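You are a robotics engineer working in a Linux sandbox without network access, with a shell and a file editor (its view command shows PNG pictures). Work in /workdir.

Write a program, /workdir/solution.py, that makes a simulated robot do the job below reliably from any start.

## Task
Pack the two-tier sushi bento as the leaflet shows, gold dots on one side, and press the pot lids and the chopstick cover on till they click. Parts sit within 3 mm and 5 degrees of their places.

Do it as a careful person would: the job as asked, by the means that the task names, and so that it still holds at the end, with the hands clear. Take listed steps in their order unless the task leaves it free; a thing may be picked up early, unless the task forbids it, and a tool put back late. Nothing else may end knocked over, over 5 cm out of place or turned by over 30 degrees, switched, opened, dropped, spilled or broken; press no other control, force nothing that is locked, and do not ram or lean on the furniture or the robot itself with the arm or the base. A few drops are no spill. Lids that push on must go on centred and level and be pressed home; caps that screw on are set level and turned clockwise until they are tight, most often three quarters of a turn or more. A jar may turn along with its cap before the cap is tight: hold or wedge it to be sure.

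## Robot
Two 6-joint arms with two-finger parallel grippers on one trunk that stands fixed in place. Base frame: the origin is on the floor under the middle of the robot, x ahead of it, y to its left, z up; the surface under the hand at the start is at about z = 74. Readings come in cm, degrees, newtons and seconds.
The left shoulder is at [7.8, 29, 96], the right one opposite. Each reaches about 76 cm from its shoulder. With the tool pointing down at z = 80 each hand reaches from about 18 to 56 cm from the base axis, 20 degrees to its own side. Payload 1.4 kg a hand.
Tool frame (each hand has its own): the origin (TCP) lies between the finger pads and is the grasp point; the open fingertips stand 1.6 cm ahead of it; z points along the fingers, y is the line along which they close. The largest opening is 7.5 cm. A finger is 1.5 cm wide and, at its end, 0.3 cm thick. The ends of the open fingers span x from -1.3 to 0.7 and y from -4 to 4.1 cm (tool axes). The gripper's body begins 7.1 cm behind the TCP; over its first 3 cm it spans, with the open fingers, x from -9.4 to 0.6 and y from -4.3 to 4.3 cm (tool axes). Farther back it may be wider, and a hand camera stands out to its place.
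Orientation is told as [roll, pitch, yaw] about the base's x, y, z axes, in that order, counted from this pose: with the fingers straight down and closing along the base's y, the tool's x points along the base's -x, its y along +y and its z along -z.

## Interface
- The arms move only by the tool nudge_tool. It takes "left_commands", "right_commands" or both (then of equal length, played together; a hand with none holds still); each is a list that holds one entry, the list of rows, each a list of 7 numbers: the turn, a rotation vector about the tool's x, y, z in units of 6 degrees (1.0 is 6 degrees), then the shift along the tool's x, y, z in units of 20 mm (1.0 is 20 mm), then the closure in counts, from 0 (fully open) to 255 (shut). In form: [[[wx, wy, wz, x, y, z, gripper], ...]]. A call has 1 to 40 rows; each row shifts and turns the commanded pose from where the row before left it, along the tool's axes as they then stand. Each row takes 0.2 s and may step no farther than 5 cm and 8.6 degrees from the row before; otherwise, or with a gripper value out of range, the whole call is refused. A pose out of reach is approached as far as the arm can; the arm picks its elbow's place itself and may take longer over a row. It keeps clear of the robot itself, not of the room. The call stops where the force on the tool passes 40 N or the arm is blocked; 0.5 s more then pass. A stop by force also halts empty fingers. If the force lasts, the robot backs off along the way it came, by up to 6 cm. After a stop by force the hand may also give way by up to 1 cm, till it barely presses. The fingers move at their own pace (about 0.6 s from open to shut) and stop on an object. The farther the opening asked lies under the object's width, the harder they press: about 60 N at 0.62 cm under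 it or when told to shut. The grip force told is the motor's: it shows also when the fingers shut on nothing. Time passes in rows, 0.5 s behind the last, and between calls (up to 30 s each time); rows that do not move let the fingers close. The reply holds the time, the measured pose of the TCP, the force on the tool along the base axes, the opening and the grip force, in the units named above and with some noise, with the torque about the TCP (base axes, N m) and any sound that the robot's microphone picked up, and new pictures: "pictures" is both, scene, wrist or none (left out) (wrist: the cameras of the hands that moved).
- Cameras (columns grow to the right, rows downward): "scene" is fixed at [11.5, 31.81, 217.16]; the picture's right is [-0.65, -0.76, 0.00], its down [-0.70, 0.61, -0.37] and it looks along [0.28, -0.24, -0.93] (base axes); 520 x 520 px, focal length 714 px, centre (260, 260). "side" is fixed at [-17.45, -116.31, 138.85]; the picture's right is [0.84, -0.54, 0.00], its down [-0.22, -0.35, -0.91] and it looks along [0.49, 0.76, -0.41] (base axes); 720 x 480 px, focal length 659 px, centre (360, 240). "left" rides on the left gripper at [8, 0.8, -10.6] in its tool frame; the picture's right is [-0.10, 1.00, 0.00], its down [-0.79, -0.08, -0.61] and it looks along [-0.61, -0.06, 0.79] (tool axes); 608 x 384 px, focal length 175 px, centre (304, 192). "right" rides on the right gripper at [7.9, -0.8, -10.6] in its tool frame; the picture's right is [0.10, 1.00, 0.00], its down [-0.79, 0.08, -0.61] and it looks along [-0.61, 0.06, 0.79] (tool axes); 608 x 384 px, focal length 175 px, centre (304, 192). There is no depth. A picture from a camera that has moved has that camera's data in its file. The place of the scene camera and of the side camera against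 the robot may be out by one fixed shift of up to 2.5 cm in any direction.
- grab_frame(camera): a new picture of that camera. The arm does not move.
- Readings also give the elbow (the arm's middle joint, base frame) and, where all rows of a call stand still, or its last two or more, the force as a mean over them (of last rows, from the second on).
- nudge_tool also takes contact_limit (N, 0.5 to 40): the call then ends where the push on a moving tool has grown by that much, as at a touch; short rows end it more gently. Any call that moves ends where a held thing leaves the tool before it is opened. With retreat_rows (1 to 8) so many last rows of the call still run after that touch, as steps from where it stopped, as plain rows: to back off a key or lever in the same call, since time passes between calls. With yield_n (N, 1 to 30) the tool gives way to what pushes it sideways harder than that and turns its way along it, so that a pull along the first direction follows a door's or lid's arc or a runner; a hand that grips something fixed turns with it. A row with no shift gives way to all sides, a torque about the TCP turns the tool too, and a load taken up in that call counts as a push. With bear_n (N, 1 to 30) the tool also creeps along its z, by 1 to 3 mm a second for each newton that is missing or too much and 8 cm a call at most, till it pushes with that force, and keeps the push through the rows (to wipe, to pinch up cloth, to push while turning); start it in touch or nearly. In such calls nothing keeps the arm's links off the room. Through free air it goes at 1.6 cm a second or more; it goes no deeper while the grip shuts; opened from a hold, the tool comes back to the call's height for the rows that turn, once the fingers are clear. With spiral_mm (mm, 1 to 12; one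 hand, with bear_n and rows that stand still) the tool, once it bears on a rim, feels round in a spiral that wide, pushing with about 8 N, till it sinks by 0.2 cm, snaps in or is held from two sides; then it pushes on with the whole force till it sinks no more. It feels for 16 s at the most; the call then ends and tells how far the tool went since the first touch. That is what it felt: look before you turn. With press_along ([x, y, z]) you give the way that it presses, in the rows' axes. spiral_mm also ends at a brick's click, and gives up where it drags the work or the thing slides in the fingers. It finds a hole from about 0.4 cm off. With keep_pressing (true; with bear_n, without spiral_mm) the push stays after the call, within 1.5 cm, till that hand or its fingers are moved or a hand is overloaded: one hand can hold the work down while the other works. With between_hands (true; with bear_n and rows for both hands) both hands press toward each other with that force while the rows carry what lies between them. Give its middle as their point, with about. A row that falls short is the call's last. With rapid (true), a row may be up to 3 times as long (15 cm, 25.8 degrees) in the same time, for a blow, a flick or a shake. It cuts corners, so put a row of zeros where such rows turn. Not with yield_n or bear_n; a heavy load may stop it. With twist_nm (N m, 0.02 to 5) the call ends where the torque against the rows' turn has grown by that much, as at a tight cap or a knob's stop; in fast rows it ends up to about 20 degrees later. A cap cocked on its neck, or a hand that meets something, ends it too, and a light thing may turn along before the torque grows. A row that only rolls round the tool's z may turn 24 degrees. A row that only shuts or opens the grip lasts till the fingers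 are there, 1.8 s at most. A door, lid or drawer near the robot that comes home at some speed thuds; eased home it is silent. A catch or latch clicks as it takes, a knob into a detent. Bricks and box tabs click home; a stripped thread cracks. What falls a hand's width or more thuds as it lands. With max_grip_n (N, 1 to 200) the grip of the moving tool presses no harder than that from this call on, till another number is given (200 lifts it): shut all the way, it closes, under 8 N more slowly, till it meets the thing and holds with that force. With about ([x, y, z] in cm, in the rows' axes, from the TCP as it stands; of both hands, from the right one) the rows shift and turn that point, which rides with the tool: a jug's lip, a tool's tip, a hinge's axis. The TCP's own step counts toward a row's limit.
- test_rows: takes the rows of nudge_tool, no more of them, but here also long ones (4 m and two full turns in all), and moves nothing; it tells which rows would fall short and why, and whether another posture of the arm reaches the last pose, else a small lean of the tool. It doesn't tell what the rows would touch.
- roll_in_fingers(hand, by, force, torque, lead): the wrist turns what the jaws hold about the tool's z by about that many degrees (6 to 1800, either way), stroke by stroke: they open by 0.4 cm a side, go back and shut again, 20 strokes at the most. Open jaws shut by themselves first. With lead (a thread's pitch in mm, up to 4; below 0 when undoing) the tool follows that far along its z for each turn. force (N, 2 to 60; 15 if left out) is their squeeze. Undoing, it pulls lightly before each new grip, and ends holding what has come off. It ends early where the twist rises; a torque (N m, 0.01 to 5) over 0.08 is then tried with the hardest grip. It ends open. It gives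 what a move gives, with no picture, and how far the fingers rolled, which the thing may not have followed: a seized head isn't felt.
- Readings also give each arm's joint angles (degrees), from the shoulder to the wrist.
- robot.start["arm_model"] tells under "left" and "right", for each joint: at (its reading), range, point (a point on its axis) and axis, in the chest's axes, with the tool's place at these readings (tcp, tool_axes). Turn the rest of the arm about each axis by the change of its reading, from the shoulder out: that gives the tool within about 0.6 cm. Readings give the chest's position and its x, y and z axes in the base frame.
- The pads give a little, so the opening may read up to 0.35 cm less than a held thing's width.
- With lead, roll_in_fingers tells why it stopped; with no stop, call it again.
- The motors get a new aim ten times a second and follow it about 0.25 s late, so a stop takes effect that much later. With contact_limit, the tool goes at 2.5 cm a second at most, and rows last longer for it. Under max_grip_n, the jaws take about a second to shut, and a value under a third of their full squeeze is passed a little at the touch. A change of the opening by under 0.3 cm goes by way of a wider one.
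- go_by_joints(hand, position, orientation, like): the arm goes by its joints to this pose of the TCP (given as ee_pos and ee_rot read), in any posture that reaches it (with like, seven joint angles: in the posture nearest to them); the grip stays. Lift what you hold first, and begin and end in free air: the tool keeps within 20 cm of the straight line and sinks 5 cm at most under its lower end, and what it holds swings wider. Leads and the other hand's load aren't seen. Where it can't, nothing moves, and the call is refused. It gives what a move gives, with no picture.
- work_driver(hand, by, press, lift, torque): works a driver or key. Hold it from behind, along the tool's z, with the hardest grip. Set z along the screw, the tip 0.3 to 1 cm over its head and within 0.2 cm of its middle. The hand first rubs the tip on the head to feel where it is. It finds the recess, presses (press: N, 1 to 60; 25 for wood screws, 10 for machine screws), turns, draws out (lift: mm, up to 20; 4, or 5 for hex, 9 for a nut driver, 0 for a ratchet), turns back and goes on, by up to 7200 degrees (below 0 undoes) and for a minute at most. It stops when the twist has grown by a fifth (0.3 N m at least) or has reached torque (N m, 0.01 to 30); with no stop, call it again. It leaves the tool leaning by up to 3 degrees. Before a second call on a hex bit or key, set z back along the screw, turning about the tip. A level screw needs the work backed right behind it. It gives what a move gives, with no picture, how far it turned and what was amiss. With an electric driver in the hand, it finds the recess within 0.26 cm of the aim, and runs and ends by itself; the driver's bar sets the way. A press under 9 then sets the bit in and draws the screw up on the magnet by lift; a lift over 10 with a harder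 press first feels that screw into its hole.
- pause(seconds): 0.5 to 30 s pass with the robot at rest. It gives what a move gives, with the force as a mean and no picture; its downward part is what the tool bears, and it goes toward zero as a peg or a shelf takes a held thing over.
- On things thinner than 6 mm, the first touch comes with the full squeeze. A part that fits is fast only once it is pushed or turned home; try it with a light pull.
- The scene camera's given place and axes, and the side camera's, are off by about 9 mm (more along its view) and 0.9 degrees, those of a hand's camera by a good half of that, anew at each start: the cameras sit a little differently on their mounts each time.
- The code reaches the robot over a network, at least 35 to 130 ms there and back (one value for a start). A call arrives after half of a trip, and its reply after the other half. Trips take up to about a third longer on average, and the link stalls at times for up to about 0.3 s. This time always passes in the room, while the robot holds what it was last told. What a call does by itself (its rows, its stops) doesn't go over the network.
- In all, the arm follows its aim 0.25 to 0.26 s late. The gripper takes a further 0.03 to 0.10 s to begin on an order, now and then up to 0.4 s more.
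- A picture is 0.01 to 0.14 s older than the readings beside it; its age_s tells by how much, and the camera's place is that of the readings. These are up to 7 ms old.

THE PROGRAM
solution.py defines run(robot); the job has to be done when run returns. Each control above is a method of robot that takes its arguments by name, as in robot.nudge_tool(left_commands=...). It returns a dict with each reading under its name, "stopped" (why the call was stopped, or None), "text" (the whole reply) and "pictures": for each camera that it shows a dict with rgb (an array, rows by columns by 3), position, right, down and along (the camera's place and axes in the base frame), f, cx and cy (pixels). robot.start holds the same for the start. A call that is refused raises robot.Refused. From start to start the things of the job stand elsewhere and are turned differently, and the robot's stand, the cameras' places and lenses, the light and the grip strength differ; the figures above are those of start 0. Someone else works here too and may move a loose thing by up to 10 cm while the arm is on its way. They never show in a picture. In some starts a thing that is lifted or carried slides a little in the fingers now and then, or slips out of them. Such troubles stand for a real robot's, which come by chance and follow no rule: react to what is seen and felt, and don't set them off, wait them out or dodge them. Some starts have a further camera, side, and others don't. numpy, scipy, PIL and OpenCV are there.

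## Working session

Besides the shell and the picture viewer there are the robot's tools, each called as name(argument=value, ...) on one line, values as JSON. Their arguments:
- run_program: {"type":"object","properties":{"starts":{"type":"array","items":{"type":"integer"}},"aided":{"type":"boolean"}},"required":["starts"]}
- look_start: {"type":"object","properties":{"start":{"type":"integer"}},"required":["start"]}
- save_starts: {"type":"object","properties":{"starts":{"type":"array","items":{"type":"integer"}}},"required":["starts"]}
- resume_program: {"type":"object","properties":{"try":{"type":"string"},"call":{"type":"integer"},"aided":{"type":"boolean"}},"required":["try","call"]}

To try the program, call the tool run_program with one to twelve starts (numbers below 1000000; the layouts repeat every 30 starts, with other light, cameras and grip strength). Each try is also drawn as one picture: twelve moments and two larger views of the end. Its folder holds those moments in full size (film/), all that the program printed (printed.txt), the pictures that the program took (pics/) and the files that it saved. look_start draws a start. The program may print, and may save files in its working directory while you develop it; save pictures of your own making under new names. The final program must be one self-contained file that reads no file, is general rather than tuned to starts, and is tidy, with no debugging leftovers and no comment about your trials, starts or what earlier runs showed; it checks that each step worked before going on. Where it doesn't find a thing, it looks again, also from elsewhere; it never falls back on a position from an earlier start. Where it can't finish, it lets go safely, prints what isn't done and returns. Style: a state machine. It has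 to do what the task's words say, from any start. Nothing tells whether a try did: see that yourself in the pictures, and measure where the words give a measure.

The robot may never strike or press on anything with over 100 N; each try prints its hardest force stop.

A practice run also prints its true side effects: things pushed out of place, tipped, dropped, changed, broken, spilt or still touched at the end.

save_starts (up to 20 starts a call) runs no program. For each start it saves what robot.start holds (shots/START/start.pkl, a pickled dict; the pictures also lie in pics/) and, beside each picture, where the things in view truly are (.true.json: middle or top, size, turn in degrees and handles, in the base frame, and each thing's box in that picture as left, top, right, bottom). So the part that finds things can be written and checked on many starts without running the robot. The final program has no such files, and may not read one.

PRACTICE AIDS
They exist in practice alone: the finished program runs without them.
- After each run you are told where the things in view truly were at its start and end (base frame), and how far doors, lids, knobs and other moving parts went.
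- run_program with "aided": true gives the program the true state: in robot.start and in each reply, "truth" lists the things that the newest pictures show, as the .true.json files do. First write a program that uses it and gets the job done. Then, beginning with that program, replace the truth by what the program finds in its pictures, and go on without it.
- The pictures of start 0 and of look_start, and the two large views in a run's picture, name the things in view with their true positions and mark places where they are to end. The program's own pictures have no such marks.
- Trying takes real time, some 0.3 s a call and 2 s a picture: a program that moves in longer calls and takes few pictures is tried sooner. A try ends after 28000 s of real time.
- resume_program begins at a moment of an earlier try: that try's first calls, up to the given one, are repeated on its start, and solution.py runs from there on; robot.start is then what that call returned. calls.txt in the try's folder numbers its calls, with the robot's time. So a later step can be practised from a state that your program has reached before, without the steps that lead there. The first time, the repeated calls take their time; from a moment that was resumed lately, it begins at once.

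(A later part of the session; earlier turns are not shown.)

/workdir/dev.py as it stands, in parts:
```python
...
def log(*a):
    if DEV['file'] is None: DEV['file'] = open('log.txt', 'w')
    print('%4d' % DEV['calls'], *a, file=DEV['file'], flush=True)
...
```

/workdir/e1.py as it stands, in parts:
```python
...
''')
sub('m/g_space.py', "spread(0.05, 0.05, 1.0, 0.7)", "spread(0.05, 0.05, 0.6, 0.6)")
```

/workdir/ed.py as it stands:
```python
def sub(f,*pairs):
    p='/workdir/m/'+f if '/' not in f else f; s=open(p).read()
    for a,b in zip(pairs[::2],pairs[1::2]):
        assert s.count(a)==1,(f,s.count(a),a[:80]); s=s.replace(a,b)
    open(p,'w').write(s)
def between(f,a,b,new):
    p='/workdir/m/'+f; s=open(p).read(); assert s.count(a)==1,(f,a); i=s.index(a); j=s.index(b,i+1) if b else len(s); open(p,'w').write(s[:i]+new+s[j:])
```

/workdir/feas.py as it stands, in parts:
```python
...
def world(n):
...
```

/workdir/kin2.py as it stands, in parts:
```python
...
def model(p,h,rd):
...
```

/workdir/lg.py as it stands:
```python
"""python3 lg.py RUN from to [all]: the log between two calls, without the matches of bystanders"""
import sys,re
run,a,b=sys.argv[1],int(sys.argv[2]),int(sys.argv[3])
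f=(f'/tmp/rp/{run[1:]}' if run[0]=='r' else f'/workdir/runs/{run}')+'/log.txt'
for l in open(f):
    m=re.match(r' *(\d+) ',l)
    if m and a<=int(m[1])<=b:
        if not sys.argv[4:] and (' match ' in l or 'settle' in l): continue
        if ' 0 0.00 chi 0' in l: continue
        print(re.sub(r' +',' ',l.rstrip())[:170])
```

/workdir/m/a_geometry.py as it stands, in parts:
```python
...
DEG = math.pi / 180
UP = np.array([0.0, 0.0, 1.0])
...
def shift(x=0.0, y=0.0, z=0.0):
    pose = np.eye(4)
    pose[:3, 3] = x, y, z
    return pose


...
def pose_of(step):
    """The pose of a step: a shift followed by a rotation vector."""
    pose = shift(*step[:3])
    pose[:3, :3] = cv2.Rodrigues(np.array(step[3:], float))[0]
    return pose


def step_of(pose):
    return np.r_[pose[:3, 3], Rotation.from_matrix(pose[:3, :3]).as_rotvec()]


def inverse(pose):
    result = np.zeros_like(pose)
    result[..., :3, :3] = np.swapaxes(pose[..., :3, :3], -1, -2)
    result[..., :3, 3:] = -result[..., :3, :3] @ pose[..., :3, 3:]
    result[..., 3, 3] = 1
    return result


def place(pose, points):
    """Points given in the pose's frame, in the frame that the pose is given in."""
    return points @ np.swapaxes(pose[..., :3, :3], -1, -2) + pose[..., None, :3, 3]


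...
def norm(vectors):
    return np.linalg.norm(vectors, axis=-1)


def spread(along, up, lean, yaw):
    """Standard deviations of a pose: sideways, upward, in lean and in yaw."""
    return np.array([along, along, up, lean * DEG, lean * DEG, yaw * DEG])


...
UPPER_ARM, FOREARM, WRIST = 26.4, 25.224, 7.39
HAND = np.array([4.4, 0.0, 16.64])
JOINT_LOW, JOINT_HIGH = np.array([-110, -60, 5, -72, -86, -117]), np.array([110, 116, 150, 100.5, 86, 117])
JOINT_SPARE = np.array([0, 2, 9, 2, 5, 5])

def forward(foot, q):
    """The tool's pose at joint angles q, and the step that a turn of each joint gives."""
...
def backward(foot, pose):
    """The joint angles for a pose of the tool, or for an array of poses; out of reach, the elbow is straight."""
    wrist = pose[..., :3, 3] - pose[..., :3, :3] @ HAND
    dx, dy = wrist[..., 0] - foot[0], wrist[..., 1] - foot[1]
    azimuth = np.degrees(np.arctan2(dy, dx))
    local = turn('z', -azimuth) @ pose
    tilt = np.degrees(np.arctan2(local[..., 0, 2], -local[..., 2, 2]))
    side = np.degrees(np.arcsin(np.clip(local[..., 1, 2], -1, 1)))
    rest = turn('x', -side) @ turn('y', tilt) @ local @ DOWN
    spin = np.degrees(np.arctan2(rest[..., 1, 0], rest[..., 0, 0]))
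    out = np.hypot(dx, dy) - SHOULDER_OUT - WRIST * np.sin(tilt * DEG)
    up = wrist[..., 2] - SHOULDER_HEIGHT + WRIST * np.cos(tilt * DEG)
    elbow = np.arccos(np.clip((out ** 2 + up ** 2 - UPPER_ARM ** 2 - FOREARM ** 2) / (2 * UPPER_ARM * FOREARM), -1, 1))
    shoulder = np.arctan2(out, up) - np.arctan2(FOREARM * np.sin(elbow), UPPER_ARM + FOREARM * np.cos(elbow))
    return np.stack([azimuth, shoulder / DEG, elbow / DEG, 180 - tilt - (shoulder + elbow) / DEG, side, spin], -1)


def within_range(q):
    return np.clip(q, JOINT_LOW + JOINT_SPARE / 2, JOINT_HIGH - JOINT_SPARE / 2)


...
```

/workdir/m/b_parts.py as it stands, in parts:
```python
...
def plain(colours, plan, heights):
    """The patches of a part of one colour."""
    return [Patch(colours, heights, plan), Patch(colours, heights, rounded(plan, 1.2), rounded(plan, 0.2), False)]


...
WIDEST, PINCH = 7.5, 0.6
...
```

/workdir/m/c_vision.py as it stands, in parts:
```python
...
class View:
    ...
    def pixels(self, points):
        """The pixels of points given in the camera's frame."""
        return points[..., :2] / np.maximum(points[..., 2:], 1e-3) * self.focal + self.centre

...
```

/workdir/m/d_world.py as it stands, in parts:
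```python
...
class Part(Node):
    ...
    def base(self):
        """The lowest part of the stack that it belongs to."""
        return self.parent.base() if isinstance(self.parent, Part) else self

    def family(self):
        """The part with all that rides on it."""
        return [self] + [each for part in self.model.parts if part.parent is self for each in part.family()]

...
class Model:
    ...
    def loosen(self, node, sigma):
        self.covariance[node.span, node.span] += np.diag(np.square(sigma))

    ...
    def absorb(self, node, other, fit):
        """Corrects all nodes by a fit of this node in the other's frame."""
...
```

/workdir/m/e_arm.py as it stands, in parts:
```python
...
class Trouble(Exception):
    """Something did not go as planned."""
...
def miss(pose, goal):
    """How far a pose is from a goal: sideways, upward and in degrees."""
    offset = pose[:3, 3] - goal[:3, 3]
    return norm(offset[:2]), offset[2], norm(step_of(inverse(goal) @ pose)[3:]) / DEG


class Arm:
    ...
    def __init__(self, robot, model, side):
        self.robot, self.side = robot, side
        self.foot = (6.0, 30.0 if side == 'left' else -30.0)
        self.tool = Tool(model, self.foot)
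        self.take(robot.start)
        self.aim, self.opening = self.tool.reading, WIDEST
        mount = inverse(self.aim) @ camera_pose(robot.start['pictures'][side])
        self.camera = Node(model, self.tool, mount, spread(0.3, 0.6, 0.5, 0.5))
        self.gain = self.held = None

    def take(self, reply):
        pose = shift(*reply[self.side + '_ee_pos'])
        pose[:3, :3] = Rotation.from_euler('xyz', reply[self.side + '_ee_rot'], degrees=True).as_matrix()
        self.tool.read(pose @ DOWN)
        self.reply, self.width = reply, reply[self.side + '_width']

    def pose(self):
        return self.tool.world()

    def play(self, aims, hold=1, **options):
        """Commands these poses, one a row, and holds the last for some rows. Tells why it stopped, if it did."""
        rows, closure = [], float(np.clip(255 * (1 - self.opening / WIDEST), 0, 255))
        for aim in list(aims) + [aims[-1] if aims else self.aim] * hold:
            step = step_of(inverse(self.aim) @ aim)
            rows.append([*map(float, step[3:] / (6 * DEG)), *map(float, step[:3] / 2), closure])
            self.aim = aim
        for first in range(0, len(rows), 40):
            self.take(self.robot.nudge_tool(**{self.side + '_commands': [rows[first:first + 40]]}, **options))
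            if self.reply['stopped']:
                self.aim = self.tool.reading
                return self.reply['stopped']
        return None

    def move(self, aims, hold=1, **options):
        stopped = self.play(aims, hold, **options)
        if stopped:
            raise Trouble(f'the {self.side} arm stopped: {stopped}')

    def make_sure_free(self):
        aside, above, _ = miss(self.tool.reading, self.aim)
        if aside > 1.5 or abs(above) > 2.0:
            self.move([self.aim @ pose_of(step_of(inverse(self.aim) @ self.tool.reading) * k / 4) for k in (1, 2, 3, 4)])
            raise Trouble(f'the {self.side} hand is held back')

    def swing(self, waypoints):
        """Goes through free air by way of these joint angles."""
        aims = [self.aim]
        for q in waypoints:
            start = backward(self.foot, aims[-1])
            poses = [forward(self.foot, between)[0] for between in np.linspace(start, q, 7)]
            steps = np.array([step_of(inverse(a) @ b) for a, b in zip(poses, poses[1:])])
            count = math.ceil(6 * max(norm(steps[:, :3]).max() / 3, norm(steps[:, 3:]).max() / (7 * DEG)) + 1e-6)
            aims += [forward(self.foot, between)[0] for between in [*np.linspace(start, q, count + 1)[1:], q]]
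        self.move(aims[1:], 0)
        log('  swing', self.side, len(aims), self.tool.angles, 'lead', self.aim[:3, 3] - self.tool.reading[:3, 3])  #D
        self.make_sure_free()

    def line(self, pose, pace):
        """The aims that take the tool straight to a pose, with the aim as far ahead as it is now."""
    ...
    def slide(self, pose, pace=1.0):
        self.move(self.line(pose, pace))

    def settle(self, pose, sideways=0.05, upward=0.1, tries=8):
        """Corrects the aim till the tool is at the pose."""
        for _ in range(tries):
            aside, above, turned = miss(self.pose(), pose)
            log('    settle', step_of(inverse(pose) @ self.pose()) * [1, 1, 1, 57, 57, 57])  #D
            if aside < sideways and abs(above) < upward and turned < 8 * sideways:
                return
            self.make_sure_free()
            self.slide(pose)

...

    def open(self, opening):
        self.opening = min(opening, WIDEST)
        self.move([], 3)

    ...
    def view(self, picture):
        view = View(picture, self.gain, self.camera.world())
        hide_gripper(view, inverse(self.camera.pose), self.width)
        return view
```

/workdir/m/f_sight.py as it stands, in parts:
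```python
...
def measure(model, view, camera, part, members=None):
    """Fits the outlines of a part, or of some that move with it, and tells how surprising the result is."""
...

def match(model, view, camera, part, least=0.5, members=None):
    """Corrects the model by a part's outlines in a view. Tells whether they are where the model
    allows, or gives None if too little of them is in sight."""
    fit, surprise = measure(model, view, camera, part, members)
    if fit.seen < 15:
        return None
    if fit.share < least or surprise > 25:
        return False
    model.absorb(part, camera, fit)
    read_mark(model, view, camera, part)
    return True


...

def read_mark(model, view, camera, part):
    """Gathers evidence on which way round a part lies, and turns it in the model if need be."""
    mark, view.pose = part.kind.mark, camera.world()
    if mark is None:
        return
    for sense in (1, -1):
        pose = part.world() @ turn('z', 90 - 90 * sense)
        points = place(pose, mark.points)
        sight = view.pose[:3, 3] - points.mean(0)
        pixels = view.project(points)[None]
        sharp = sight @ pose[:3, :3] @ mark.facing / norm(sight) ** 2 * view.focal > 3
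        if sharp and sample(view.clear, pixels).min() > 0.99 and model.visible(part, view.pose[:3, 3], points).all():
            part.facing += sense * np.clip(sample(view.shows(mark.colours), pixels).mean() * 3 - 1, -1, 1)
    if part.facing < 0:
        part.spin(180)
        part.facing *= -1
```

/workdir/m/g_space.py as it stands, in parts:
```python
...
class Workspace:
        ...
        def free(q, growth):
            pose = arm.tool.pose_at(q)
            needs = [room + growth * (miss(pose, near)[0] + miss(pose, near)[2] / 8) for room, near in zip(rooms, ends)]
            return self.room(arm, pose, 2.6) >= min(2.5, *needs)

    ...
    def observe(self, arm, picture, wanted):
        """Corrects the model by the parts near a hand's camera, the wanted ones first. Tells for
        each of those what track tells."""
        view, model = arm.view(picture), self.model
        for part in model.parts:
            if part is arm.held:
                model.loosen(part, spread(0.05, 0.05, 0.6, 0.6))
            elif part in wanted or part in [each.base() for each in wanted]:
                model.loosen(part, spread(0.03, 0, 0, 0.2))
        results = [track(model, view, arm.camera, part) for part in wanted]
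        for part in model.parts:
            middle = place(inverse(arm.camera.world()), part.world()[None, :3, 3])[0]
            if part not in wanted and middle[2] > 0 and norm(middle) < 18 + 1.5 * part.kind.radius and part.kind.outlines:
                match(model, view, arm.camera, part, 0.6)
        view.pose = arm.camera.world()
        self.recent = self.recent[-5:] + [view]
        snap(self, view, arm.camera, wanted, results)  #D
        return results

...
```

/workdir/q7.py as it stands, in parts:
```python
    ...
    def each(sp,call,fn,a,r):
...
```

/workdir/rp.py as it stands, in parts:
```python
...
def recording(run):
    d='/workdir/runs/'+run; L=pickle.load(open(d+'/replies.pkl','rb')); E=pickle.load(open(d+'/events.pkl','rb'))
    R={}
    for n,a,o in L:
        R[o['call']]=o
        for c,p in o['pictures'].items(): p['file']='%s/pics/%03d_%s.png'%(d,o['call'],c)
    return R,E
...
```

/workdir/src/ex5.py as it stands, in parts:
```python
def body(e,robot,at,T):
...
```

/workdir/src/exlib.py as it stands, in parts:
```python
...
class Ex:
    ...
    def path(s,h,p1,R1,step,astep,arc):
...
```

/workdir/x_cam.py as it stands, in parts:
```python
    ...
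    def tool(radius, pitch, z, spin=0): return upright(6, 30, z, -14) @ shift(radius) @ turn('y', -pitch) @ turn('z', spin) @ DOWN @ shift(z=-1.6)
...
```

```bash
cd /workdir && cat feas2.py | head -50 && python3 - <<'E'
from ed import *
sub('a_geometry.py',
 '''"""The joint angles for a pose of the tool, or for an array of poses; out of reach, the elbow is straight."""''',
 '''"""The joint angles for a pose of the tool, or for an array of poses; out of reach, the arm points toward it."""''',
 '''    elbow = np.arccos(np.clip((out ** 2 + up ** 2 - UPPER_ARM ** 2 - FOREARM ** 2) / (2 * UPPER_ARM * FOREARM), -1, 1))
''','''    bend = (out ** 2 + up ** 2 - UPPER_ARM ** 2 - FOREARM ** 2) / (2 * UPPER_ARM * FOREARM)
    elbow = np.arccos(np.clip(bend, -1, math.cos(JOINT_LOW[2] * DEG)))
''',
 'np.array([-110, -60, 5, -72, -86, -117])','np.array([-110, -60, 9, -72, -86, -117])',
 'JOINT_SPARE = np.array([0, 2, 9, 2, 5, 5])','''JOINT_SPARE = np.array([0, 2, 4, 2, 5, 5])
JOINT_STIFFNESS = np.array([140, 140, 140, 25, 17, 17])  # N cm for each degree''',
 '''def within_range(q):
    return np.clip(q, JOINT_LOW + JOINT_SPARE / 2, JOINT_HIGH - JOINT_SPARE / 2)
''','''def within_range(q):
    return np.clip(q, JOINT_LOW + JOINT_SPARE * [0, 0.5, 0, 0.5, 0.5, 0.5], JOINT_HIGH - JOINT_SPARE / 2)
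''')
between('e_arm.py','    def play(self','    def move(self','''    def play(self, aims, hold=1, **options):
        """Commands these poses in turn, and holds the last for some rows. Tells why it stopped, if it did."""
        way, closure = [self.aim], float(np.clip(255 * (1 - self.opening / WIDEST), 0, 255))
        for aim in aims:
            step = step_of(inverse(way[-1]) @ aim)
            count = math.ceil(max(norm(step[:3]) / 4.5, norm(step[3:]) / (8 * DEG), 1))
            way += [way[-1] @ pose_of(step * (k + 1) / count) for k in range(count)]
        way += [way[-1]] * hold
        steps = [step_of(inverse(a) @ b) for a, b in zip(way, way[1:])]
        rows = [[*map(float, step[3:] / (6 * DEG)), *map(float, step[:3] / 2), closure] for step in steps]
        for first in range(0, len(rows), 40):
            self.take(self.robot.nudge_tool(**{self.side + '_commands': [rows[first:first + 40]]}, **options))
            self.clicks += sum(str(self.reply.get('heard')).count(sound) for sound in ('snap', 'click'))
            stopped = self.reply['stopped'] or next((key for key in self.reply if 'out of reach' in key), None)
            self.aim = self.tool.reading if stopped else way[min(first + 40, len(rows))]
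            if stopped:
                return stopped
        return None

''')
between('e_arm.py','    def make_sure_free','    def swing','''    def held_back(self, sideways, upward):
        """Whether the tool trails its aim by more than this; it may also sag below it."""
        aside, above, _ = miss(self.tool.reading, self.aim)
        return aside > sideways or not -2.2 < above < upward

    def ease(self):
        """Takes the aim back to the tool, so that the arm no longer pushes."""
        step = step_of(inverse(self.aim) @ self.tool.reading)
        count = math.ceil(norm(step[:3]) + 1)
        self.move([self.aim @ pose_of(step * (k + 1) / count) for k in range(count)])
        if self.held_back(1.5, 1.5):
            self.aim = self.tool.reading

''')
sub('e_arm.py','''        self.make_sure_free()

    def line''','''        if self.held_back(1.5, 2.0):
            self.ease()
            raise Trouble(f'the {self.side} hand is held back')

    def line''','self.gain = self.held = None','self.gain, self.held, self.clicks = None, None, 0')
between('e_arm.py','    def settle(self','    def open(self','''    def settle(self, pose, sideways=0.05, upward=0.1):
        """Corrects the aim till the tool is at the pose, as near as friction allows. Tells whether its way was free."""
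        for _ in range(7):
            aside, above, turned = miss(self.pose(), pose)
            log('    settle', step_of(inverse(pose) @ self.pose()) * [1, 1, 1, 57, 57, 57], self.aim[:3, 3] - self.tool.reading[:3, 3])  #D
            if aside < sideways and abs(above) < upward and turned < 8 * sideways:
                break
            self.slide(pose)
            if self.held_back(1.2, 1.3):
                log('    settle held back', self.aim[:3, 3] - self.tool.reading[:3, 3])  #D
                self.ease()
                return False
        return True

    def rise(self, height, way=UP):
        """Goes up by this much, and makes up for what the joints' friction takes of it."""
        goal = shift(*way * height) @ self.pose()
        for _ in range(3):
            self.slide(goal, 0.5)
            if miss(self.pose(), goal)[1] > -0.4:
                break

    def descend(self, pose, height, stride=0.6, way=UP):
        """Goes down toward a pose till it is that high above it, or meets something. Tells whether it got there."""
        above, forces = miss(self.pose(), pose)[1], [self.reply[self.side + '_force'][2]]
        while above > height + 0.15:
            self.slide(shift(*way * max(above - stride, height)) @ pose, 0.4)
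            before, above, lead = above, miss(self.pose(), pose)[1], miss(self.tool.reading, self.aim)[1]
            forces.append(self.reply[self.side + '_force'][2])
            log('    descend %.2f aside %.2f lead %.2f' % (above, miss(self.pose(), pose)[0], lead), self.reply[self.side + '_force'])  #D
            if self.held_back(1.5, 1.3) or (before - above < stride / 2 and lead > 0.6
                                            and forces[-1] > np.median(forces[:-1]) + 2.5):
                self.move([shift(z=(lead - 0.35) * k / 2) @ self.aim for k in (1, 2)])
                return False
        return True

    def push(self, point, force, travel):
        """Pushes straight down at a point of the tool, harder and harder, till something clicks, the force
        is reached or the tool has gone that far; then eases off."""
        clicks, start = self.clicks, self.pose()
        for load in np.arange(4, force + 1, 3):
            at = place(self.tool.reading, point[None])[0]
            torques = forward(self.foot, self.tool.angles)[1].T @ np.r_[-UP, np.cross(at, -UP)] * load
            aim = forward(self.foot, self.tool.angles + torques / JOINT_STIFFNESS)[0]
            self.move([self.aim @ pose_of(step_of(inverse(self.aim) @ aim) / 2), aim])
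            log('    push', load, (self.pose() - start)[:3, 3], self.reply[self.side + '_force'], self.reply[self.side + '_moment'], self.clicks)  #D
            if self.clicks > clicks or miss(self.pose(), start)[1] < -travel or miss(self.pose(), start)[0] > 0.8:
                break
        self.ease()

''')
E
```

```text
from feas import *
for n in range(30):
    sp=world(n); s=''
    for p in sp.model.parts:
        a=sp.nearest_arm(p.pose[:3,3]); d=p.pose[:2,3]-a.foot
        if norm(d)>60 and min(sp.best_grasp(a,p,p.world(),p.world())[0] for a in sp.arms)>30 or norm(d)>67:
            s+=' | %s %s %.1f (%.0f,%.0f,%.1f) yaw-bearing %.0f'%(p.kind.name,a.side[0],norm(d),*p.pose[:3,3],wrap(yaw_of(p.pose)-np.degrees(np.arctan2(d[1],d[0]))))
    if s: print(n,s)
```

```bash
cd /workdir && cat feas.py && python3 - <<'E'
from ed import *
sub('e_arm.py','''        while above > height + 0.15:
            self.slide(shift(*way''','''        for _ in range(8 + 2 * abs(int((above - height) / stride))):
            if above < height + 0.15:
                return True
            self.slide(shift(*way''','''                return False
        return True

    def push''','''                break
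        return False

    def push''')

between('f_sight.py','def match(','def read_mark(','''def match(model, view, camera, part, least=0.5, most=25, members=None):
    """Corrects the model by a part's outlines in a view, if at least this share of them is found, with at
    most this surprise. Tells whether that is so, or gives None if too little of them is in sight."""
    fit, surprise = measure(model, view, camera, part, members)
    if fit.seen < 15:
        return None
    if fit.share < least or surprise > most:
        return False
    model.absorb(part, camera, fit)
    read_mark(model, view, camera, part)
    return True


def follow(model, view, camera, part, sizes=(0.4, 1.5, 4.0), least=0.6):
    """Finds a part again that has been pushed, with all that rides on it, or has slid in the fingers."""
    held, members = isinstance(part.parent, Tool), part.family()
    top = max(members, key=lambda each: (each.kind.large, each.world()[2, 3])) if part.kind.large else part
    for size in sizes:
        covariance = model.covariance.copy()
        lean = min(10 * size, 15) if held or not part.kind.large else 2 if part.parent else 0
        model.loosen(part, spread(size, size if held else 0.3 if lean else 0, lean, 25 * size / part.kind.radius))
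        if match(model, view, camera, top, least + 0.03 * size, members=members):
            return True
        model.covariance = covariance
    return False


def track(model, view, camera, part):
    """Like match, but allows that the part, or the stack that it belongs to, has moved."""
    result = match(model, view, camera, part)
    if result is False and part.base() is not part and follow(model, view, camera, part.base()):
        result = match(model, view, camera, part)
    return follow(model, view, camera, part) if result is False else result


def track_held(model, view, camera, part):
    """Like track, for a part in the camera's own hand: the same sight again tells nothing new."""
    covariance = model.covariance.copy()
    model.loosen(part, spread(0.03, 0.1, 1.0, 0.6))
    fit, surprise = measure(model, view, camera, part)
    relative = inverse(camera.world()) @ part.world()
    before, after = (place(pose, part.kind.body.corners) for pose in (relative, relative @ pose_of(fit.step)))
    moved = np.median(norm(view.pixels(after) - view.pixels(before)))
    found = fit.seen >= 15 and fit.share > 0.5 and surprise < 25
    if found and moved > 0.5:
        model.absorb(part, camera, fit)
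        return True
    model.covariance = covariance
    return None if fit.seen < 15 else found or follow(model, view, camera, part, (0.4, 1.5))


def notice(model, view, camera, part):
    """Uses a part that happens to be in sight, but only where its outlines are plain."""
    fit, surprise = measure(model, view, camera, part)
    if fit.seen >= 15 and fit.share > 0.75:
        if surprise < 10:
            model.absorb(part, camera, fit)
            read_mark(model, view, camera, part)
        else:
            follow(model, view, camera, part, (0.4,), 0.75)


''')
between('g_space.py','        for part in model.parts:\n            if part is arm.held','        view.pose = arm.camera.world()\n        self.recent = self.recent[-5:]','''        for part in {*wanted, *(each.base() for each in wanted)} - {arm.held}:
            model.loosen(part, spread(0.03, 0, 0, 0.2))
        results = [(track_held if part is arm.held else track)(model, view, arm.camera, part) for part in wanted]
        for part in model.parts:
            middle = place(inverse(arm.camera.world()), part.world()[None, :3, 3])[0]
            near = middle[2] > 0 and norm(middle) < 18 + 1.5 * part.kind.radius
            if near and part.kind.outlines and part not in wanted and part is not arm.held:
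                notice(model, view, arm.camera, part)
''')
E
export OMP_NUM_THREADS=1; python3 rp.py 017_start5 760 && python3 lg.py r017_start5 150 260 | grep -v "^ *[0-9]* *snap" | head -60
```

```text
from lib import *
import lib
lib.log=lambda *a:None
class R: pass
def world(n):
    r=R(); r.start=load(n); sp=Workspace(r); 
    seen=set(); T={}
    for m in (n,n+30):
        try: tt=truth(m)
        except Exception: continue
        if m==n or len(tt or [])>len(best): best=tt
    for t in best:
        k=TK.get(t['name'])
        if k is None: continue
        Part(sp.model,k,upright(*t['centre'][:2],t['foot_top_z'][0] if t['tilt']<3 else 74.3,t['yaw']),rest_spread(k))
    return sp
if __name__=='__main__':
  import sys
  for n in map(int,sys.argv[1:]):
    sp=world(n); P=sp.model.parts; get=lambda k:[p for p in P if p.kind is k]
    B=get(BLACK_TIER)[0].world(); Rr=B@shift(z=3.6); t0=time.time()
    steps=[(DIVIDER,B@upright(-3.25,0,.3,90)),(DIVIDER,B@upright(3.25,0,.3,90))]+[(MAKI[f],B@shift(x,y,.3)) for f,x in zip(MAKI,(-6.5,0,6.5)) for y in(2.8,-2.8)]+[(RED_TIER,Rr),(DIVIDER,Rr@upright(3.25,0,.9,90)),(CHILLI_POT,Rr@shift(6.5,2.8,.9)),(PEANUT_POT,Rr@shift(6.5,-2.8,.9)),(ROLL,Rr@shift(-6.3,0,.9)),(BALL,Rr@shift(-.6,0,.9)),(LID,Rr@shift(z=4.2))]
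    done=[]; s=''
    for k,seat in steps:
        c=[p for p in get(k) if p not in done]
        if not c: s+=' %s:?'%k.name[:3]; continue
        p=min(c,key=lambda p:norm(p.pose[:2,3]-sp.right.foot)); done.append(p)
        r=[sp.best_grasp(a,p,p.world(),seat)[0] for a in sp.arms]
        if min(r)<20: s+=' %s:%s%.0f'%(k.name[:3],'RL'[int(np.argmin(r))],min(r))
        else:
            r=[sp.best_grasp(a,p,p.world(),p.world())[0] for a in sp.arms]
            s+=' %s:%s'%(k.name[:3],'XXX' if min(r)>30 else '~'+'rl'[int(np.argmin(r))])
        p.pose=seat
    print(n,'%.0f'%yaw_of(B),s,'%.0fs'%(time.time()-t0),flush=True)Traceback (most recent call last):
  File "/workdir/rp.py", line 46, in <module>
    if __name__=='__main__': replay(sys.argv[1],int(sys.argv[2]) if sys.argv[2:] else 99999,1)
                             ~~~~~~^^^^^^^^^^^^^^^^^^^^^^^^^^^^^^^^^^^^^^^^^^^^^^^^^^^^^^^^^^^
  File "/workdir/rp.py", line 39, in replay
    if 'scene' in o['pictures']: sp.scene=View(loaded(o['pictures']['scene']),sp.overhead_gain,sp.overhead.world())
                                               ~~~~~~^^^^^^^^^^^^^^^^^^^^^^^^
  File "/workdir/rp.py", line 14, in loaded
    return dict(p,rgb=np.array(Image.open(p['file']))[...,:3])
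                               ~~~~~~~~~~^^^^^^^^^^^
    fp = builtins.open(filename, "rb")
FileNotFoundError: [Errno 2] No such file or directory: '/workdir/runs/017_start5/pics/003_scene.png'
```

```bash
cd /workdir && ls runs/017_start5/pics | grep png | sort -n | tr '\n' ' ' | cut -c1-300; echo; ls runs/017_start5/pics | grep png | sort -n | tail -3; python3 - <<'E'
import pickle
L=pickle.load(open('/workdir/runs/017_start5/replies.pkl','rb'))
x=[(o['call'],list(o['pictures'])) for n,a,o in L if o['pictures']]; print(x[:8],x[-3:])
E
```

```text
000_left.png 000_right.png 000_scene.png 000_side.png 004_scene.png 009_right.png 011_right.png 014_right.png 016_right.png 019_right.png 021_right.png 024_right.png 026_right.png 031_left.png 033_left.png 036_left.png 038_left.png 041_left.png 043_left.png 046_left.png 048_left.png 053_right.png 05

1259_right.png
1261_right.png
1275_right.png
[(0, ['scene', 'right', 'left', 'side']), (3, ['scene']), (6, ['right']), (8, ['right']), (10, ['right']), (12, ['right']), (14, ['right']), (16, ['right'])] [(1201, ['right']), (1203, ['right']), (1216, ['right'])]
```

```bash
cd /workdir && python3 - <<'E'
from ed import *
sub('/workdir/rp.py',"""    R={}
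""","""    R={}; files={c:sorted(glob.glob(f'{d}/pics/*_{c}.png'),key=lambda f:int(os.path.basename(f).split('_')[0])) for c in('scene','left','right','side')}
""","""p['file']='%s/pics/%03d_%s.png'%(d,o['call'],c)""","""p['file']=files[c].pop(0)""")
E
export OMP_NUM_THREADS=1; python3 rp.py 017_start5 760 && python3 lg.py r017_start5 150 260 | grep "TRUTH chilli" | head -30; python3 lg.py r017_start5 715 745 all | head -40
```

```text
 150 TRUTH chilli pot [ 0.43 -0.42 -0.01] yaw 0.0 lean 0.0/0
 152 TRUTH chilli pot [ 0.32 -0.37 -0.01] yaw 0.0 lean 0.0/0
 154 TRUTH chilli pot [ 0.31 -0.34 -0.01] yaw 0.0 lean 0.1/0
 160 TRUTH chilli pot [ 0.26 -0.3 -0.01] yaw 0.0 lean 0.1/0
 171 TRUTH chilli pot [ 0.2 -0.22 0.02] yaw 0.0 lean 0.4/0
 174 TRUTH chilli pot [ 0. -0.08 0.17] yaw 0.0 lean 0.4/1 rel [ 0.05 -0.04 0.12]
 180 TRUTH chilli pot [-0.06 0.08 0.22] yaw -0.0 lean 1.0/0 rel [-0.03 0.16 0.17]
 193 TRUTH chilli pot [0.05 0.21 0.12] yaw 0.0 lean 0.4/0 rel [0.09 0.31 0.08]
 197 TRUTH chilli pot [-0.04 0.16 0.14] yaw -0.0 lean 0.4/0 rel [0.01 0.3 0.09]
 212 TRUTH chilli pot [-0.02 0.16 0.1 ] yaw -0.0 lean 0.1/1 rel [0.05 0.3 0.06]
 214 TRUTH chilli pot [0.03 0.25 0.13] yaw 0.0 lean 2.3/2 rel [0.02 0.32 0.09]
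 218 TRUTH chilli pot [-0. 0.18 0.14] yaw 0.0 lean 0.7/1 rel [0.02 0.28 0.1 ]
 226 TRUTH chilli pot [0.03 0.24 0.13] yaw 0.0 lean 0.6/1 rel [0.07 0.37 0.09]
 240 TRUTH chilli pot [-0.04 0.22 0.09] yaw 0.0 lean 1.5/0 rel [0.05 0.4 0.05]
 242 TRUTH chilli pot [0. 0.22 0.17] yaw -0.0 lean 3.4/2 rel [0.08 0.41 0.12]
 245 TRUTH chilli pot [0.02 0.19 0.16] yaw 0.0 lean 0.8/1 rel [0.11 0.41 0.12]
 255 TRUTH chilli pot [-0.02 0.19 0.15] yaw -0.0 lean 0.5/1 rel [0.09 0.44 0.11]
 257 TRUTH chilli pot [0.03 0.22 0.14] yaw 0.0 lean 1.4/1 rel [0.16 0.5 0.1 ]
 717 match red tier 106 0.98 chi 2 blur 2.0 [-0.25 -0.05 0.06 -0.14 0.04 0.26]
 717 match chilli pot 56 0.75 chi 2 blur 1.9 [ 0.21 -0.06 -0.02 0.81 1.74 -0.21]
 717 match lid 23 0.96 chi 0 blur 0.9 [-0. -0. -0. -0.02 0.01 -0.08]
 717 match chopstick cover 81 0.80 chi 1 blur 0.7 [-0.1 -0.01 -0.01 -0. 0.01 -0.1 ]
 717 match divider 81 0.98 chi 1 blur 1.1 [-0.04 -0.01 0.08 -0.19 1.31 -0.03]
 717 snap 125 ['red tier', 'chilli pot'] [True, True]
 717 TRUTH red tier [-0.11 -0.17 0.04] yaw 0.4 lean 0.3/0 rel [-0.25 -0.28 -0.13]
 717 TRUTH chilli pot [0.14 0.11 0.17] yaw -0.0 lean 4.3/0
 719 match peanut pot 45 0.51 chi 3 blur 7.0 [-1.48 0.93 -0.19 0.09 0.25 0.39]
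 719 snap 126 ['peanut pot'] [True]
 719 TRUTH peanut pot [-1.41 0.82 -0. ] yaw 0.0 lean 0.0/0
 722 match lid 52 0.99 chi 0 blur 1.0 [-0. 0. -0.01 -0.03 -0. 0. ]
 722 match chopstick cover 72 1.00 chi 0 blur 0.8 [-0. -0.01 -0.02 -0. 0.01 0. ]
 723 found peanut pot [ 0.8 67.04 -56.72 0. ]
 726 match peanut pot 44 0.46 chi 2 blur 6.9 [-1.13 0.98 -0.18 0.09 0.22 0.07]
 726 match peanut pot 43 0.47 chi 2 blur 7.5 [-1.01 0.85 -0.28 -1.46 0.29 -0.33]
 726 match peanut pot 44 0.49 chi 1 blur 11.8 [-1.36 1. -0.19 -1.57 3.98 -6.94]
 726 match peanut pot 45 0.59 chi 1 blur 26.2 [ -1.64 0.94 -0.04 -4.32 3.19 -40.79]
 726 snap 127 ['peanut pot'] [False]
 726 TRUTH peanut pot [-0.36 -0.02 0. ] yaw -0.0 lean 0.0/0
 729 match lid 52 0.98 chi 0 blur 1.0 [-0. 0. -0.01 -0.03 0. -0. ]
 729 match chopstick cover 72 1.00 chi 0 blur 0.7 [-0. -0.01 -0.01 -0. 0. 0. ]
 730 found peanut pot [ 0.8 67.04 -56.72 0. ]
 733 match peanut pot 41 0.95 chi 1 blur 6.9 [ 0.8 0.11 0.12 -0.06 -0.15 0.27]
 733 snap 128 ['peanut pot'] [True]
 733 TRUTH peanut pot [0.29 0.05 0. ] yaw 0.0 lean 0.0/0
 739 match peanut pot 70 0.99 chi 1 blur 5.1 [ 0.31 -0.05 0.13 -0.09 -0.21 0.6 ]
 739 snap 129 ['peanut pot'] [True]
 739 TRUTH peanut pot [ 0.48 -0. 0. ] yaw -0.0 lean 0.0/0
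```

```bash
cd /workdir && python3 lg.py r017_start5 150 198 all | grep -v "lid\|cover\|divider" | head -50; python3 lg.py 017_start5 148 175 | grep "move\|width\|in hand"; cat sv.py crop.py | head -50
```

```text
 150 match chilli pot 65 0.97 chi 0 blur 11.1 [ 0.58 -0.22 0.01 0.03 -0.04 -0.49]
 150 snap 38 ['chilli pot'] [True]
 150 TRUTH chilli pot [ 0.43 -0.42 -0.01] yaw 0.0 lean 0.0/0
 152 match chilli pot 74 0.96 chi 0 blur 4.4 [-0.01 -0.07 0.11 -0.07 -0.14 -0.97]
 152 snap 39 ['chilli pot'] [True]
 152 TRUTH chilli pot [ 0.32 -0.37 -0.01] yaw 0.0 lean 0.0/0
 154 match chilli pot 75 0.94 chi 0 blur 2.8 [ 0.02 0.03 -0.03 0.04 -0.01 -0.22]
 154 snap 40 ['chilli pot'] [True]
 154 TRUTH chilli pot [ 0.31 -0.34 -0.01] yaw 0.0 lean 0.1/0
 160 match chilli pot 78 0.94 chi 0 blur 3.7 [ 0.02 0.03 0.09 -0.01 -0.15 -0.07]
 160 snap 41 ['chilli pot'] [True]
 160 TRUTH chilli pot [ 0.26 -0.3 -0.01] yaw 0.0 lean 0.1/0
 171 match chilli pot 52 0.92 chi 0 blur 4.0 [ 0.03 0.01 0.12 0.24 -0.17 0.19]
 171 snap 42 ['chilli pot'] [True]
 171 TRUTH chilli pot [ 0.2 -0.22 0.02] yaw 0.0 lean 0.4/0
 174 match chilli pot 53 0.77 chi 1 blur 1.4 [-0.03 -0. 0.06 -0.2 -0.72 0.44]
 174 match red tier 58 0.98 chi 1 blur 3.4 [-0.07 0. -0.01 0.09 0.07 -0.24]
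 174 match chopstick 18 0.83 chi 1 blur 1.1 [-0.07 -0.04 -0.05 -0.17 -0.89 0.13]
 174 snap 43 ['chilli pot', 'red tier'] [True, True]
 174 TRUTH chilli pot [ 0. -0.08 0.17] yaw 0.0 lean 0.4/1 rel [ 0.05 -0.04 0.12]
 174 TRUTH red tier [-0.05 -0.04 0.05] yaw 0.4 lean 0.1/0
 180 match chilli pot 51 0.94 chi 1 blur 1.3 [-0.05 0. -0.03 -0.27 1.04 -0.24]
 180 match red tier 69 0.97 chi 3 blur 3.6 [ 0.16 0.07 -0.04 0.09 -0.05 0.27]
 180 snap 44 ['chilli pot', 'red tier'] [True, True]
 180 TRUTH chilli pot [-0.06 0.08 0.22] yaw -0.0 lean 1.0/0 rel [-0.03 0.16 0.17]
 180 TRUTH red tier [-0.04 -0.08 0.05] yaw 0.7 lean 0.1/0
 193 match chilli pot 25 1.00 chi 0 blur 1.3 [ 0. -0. 0.01 0.11 -0.14 0.02]
 193 match red tier 69 0.90 chi 1 blur 4.4 [ 0.17 0.04 -0.02 0.11 0.03 -0.28]
 193 snap 45 ['chilli pot', 'red tier'] [np.True_, True]
 193 TRUTH chilli pot [0.05 0.21 0.12] yaw 0.0 lean 0.4/0 rel [0.09 0.31 0.08]
 193 TRUTH red tier [-0.04 -0.11 0.05] yaw 0.7 lean 0.1/0
 197 match chilli pot 25 0.96 chi 0 blur 1.3 [ 0. 0. 0.01 0.02 -0.12 -0. ]
 197 match red tier 67 0.83 chi 1 blur 3.6 [ 0.14 0.04 -0.02 0.07 0.05 -0.25]
 197 snap 46 ['chilli pot', 'red tier'] [np.True_, True]
 197 TRUTH chilli pot [-0.04 0.16 0.14] yaw -0.0 lean 0.4/0 rel [0.01 0.3 0.09]
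 197 TRUTH red tier [-0.04 -0.13 0.05] yaw 0.7 lean 0.1/0
 150 move chilli pot right 3.0 red tier [ -0.39 0. 2.36 0. -39.79 0. ]
 169 width 3.27 3.36 14.5
 171 in hand [ 0.08 -0.02 0.01 -0.54 0.2 0.24]
import sys,cv2,numpy as np
from util import grid
run=sys.argv[1]; ims=[cv2.imread((f'/tmp/rp/{run[1:]}' if run[0]=='r' else f'/workdir/runs/{run}')+f'/s{int(n):03d}.jpg')[...,::-1] for n in sys.argv[2:]]
grid("a",ims,1 if len(ims)<2 else 2 if len(ims)<7 else 3,1 if len(ims)<2 else .7 if len(ims)<7 else .5)
"""python3 crop.py KIND RUN[:from-to] ... : crops about a kind of part in the wrist pictures of runs, with truth-free model outline"""
import sys
from rp import *
from util import grid
name=sys.argv[1]; ims=[]
for spec in sys.argv[2:]:
    run,_,rng=spec.partition(':'); lo,hi=map(int,rng.split('-')) if rng else (0,9999)
    def each(sp,call,fn,a,r):
        if fn!='observe' or isinstance(r,str) or call<lo: return
        for p,res in zip(a[2],r):
            if p.kind.name==name:
                v=sp.recent[-1]; u=v.project(place(p.world(),np.array([[0,0,p.kind.height/2]])))[0]
                s=4; H=45
                M=np.array([[s,0,-(u[0]-H)*s],[0,s,-(u[1]-H)*s]],float)
                im=cv2.warpAffine((255*(np.clip(v.rgb,0,255)/255)**.8).astype(np.uint8),M,(2*H*s,2*H*s),flags=cv2.INTER_CUBIC)
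                if os.environ.get('DOTS'):
                    rel=inverse(v.pose)@p.world()
                    for o in p.kind.outlines:
                        P,A=outline_points(v,o,rel)
                        if len(P)>2:
                            for w in v.pixels(place(rel,P)): cv2.circle(im,tuple(int(x*16) for x in M@np.r_[w,1]),16,(0,255,255),-1,cv2.LINE_AA,4)
                cv2.putText(im,f'{run[4:]} c{call} {res}',(4,20),0,.6,(255,255,0),2); ims.append(im)
    replay(run,hi,False,each)
grid('a',ims[:30],5 if len(ims)<21 else 6,1 if len(ims)<21 else .85)
```

```bash
cd /workdir && python3 sv.py r017_start5 41 43 44 45
```

```text
(no output)
```

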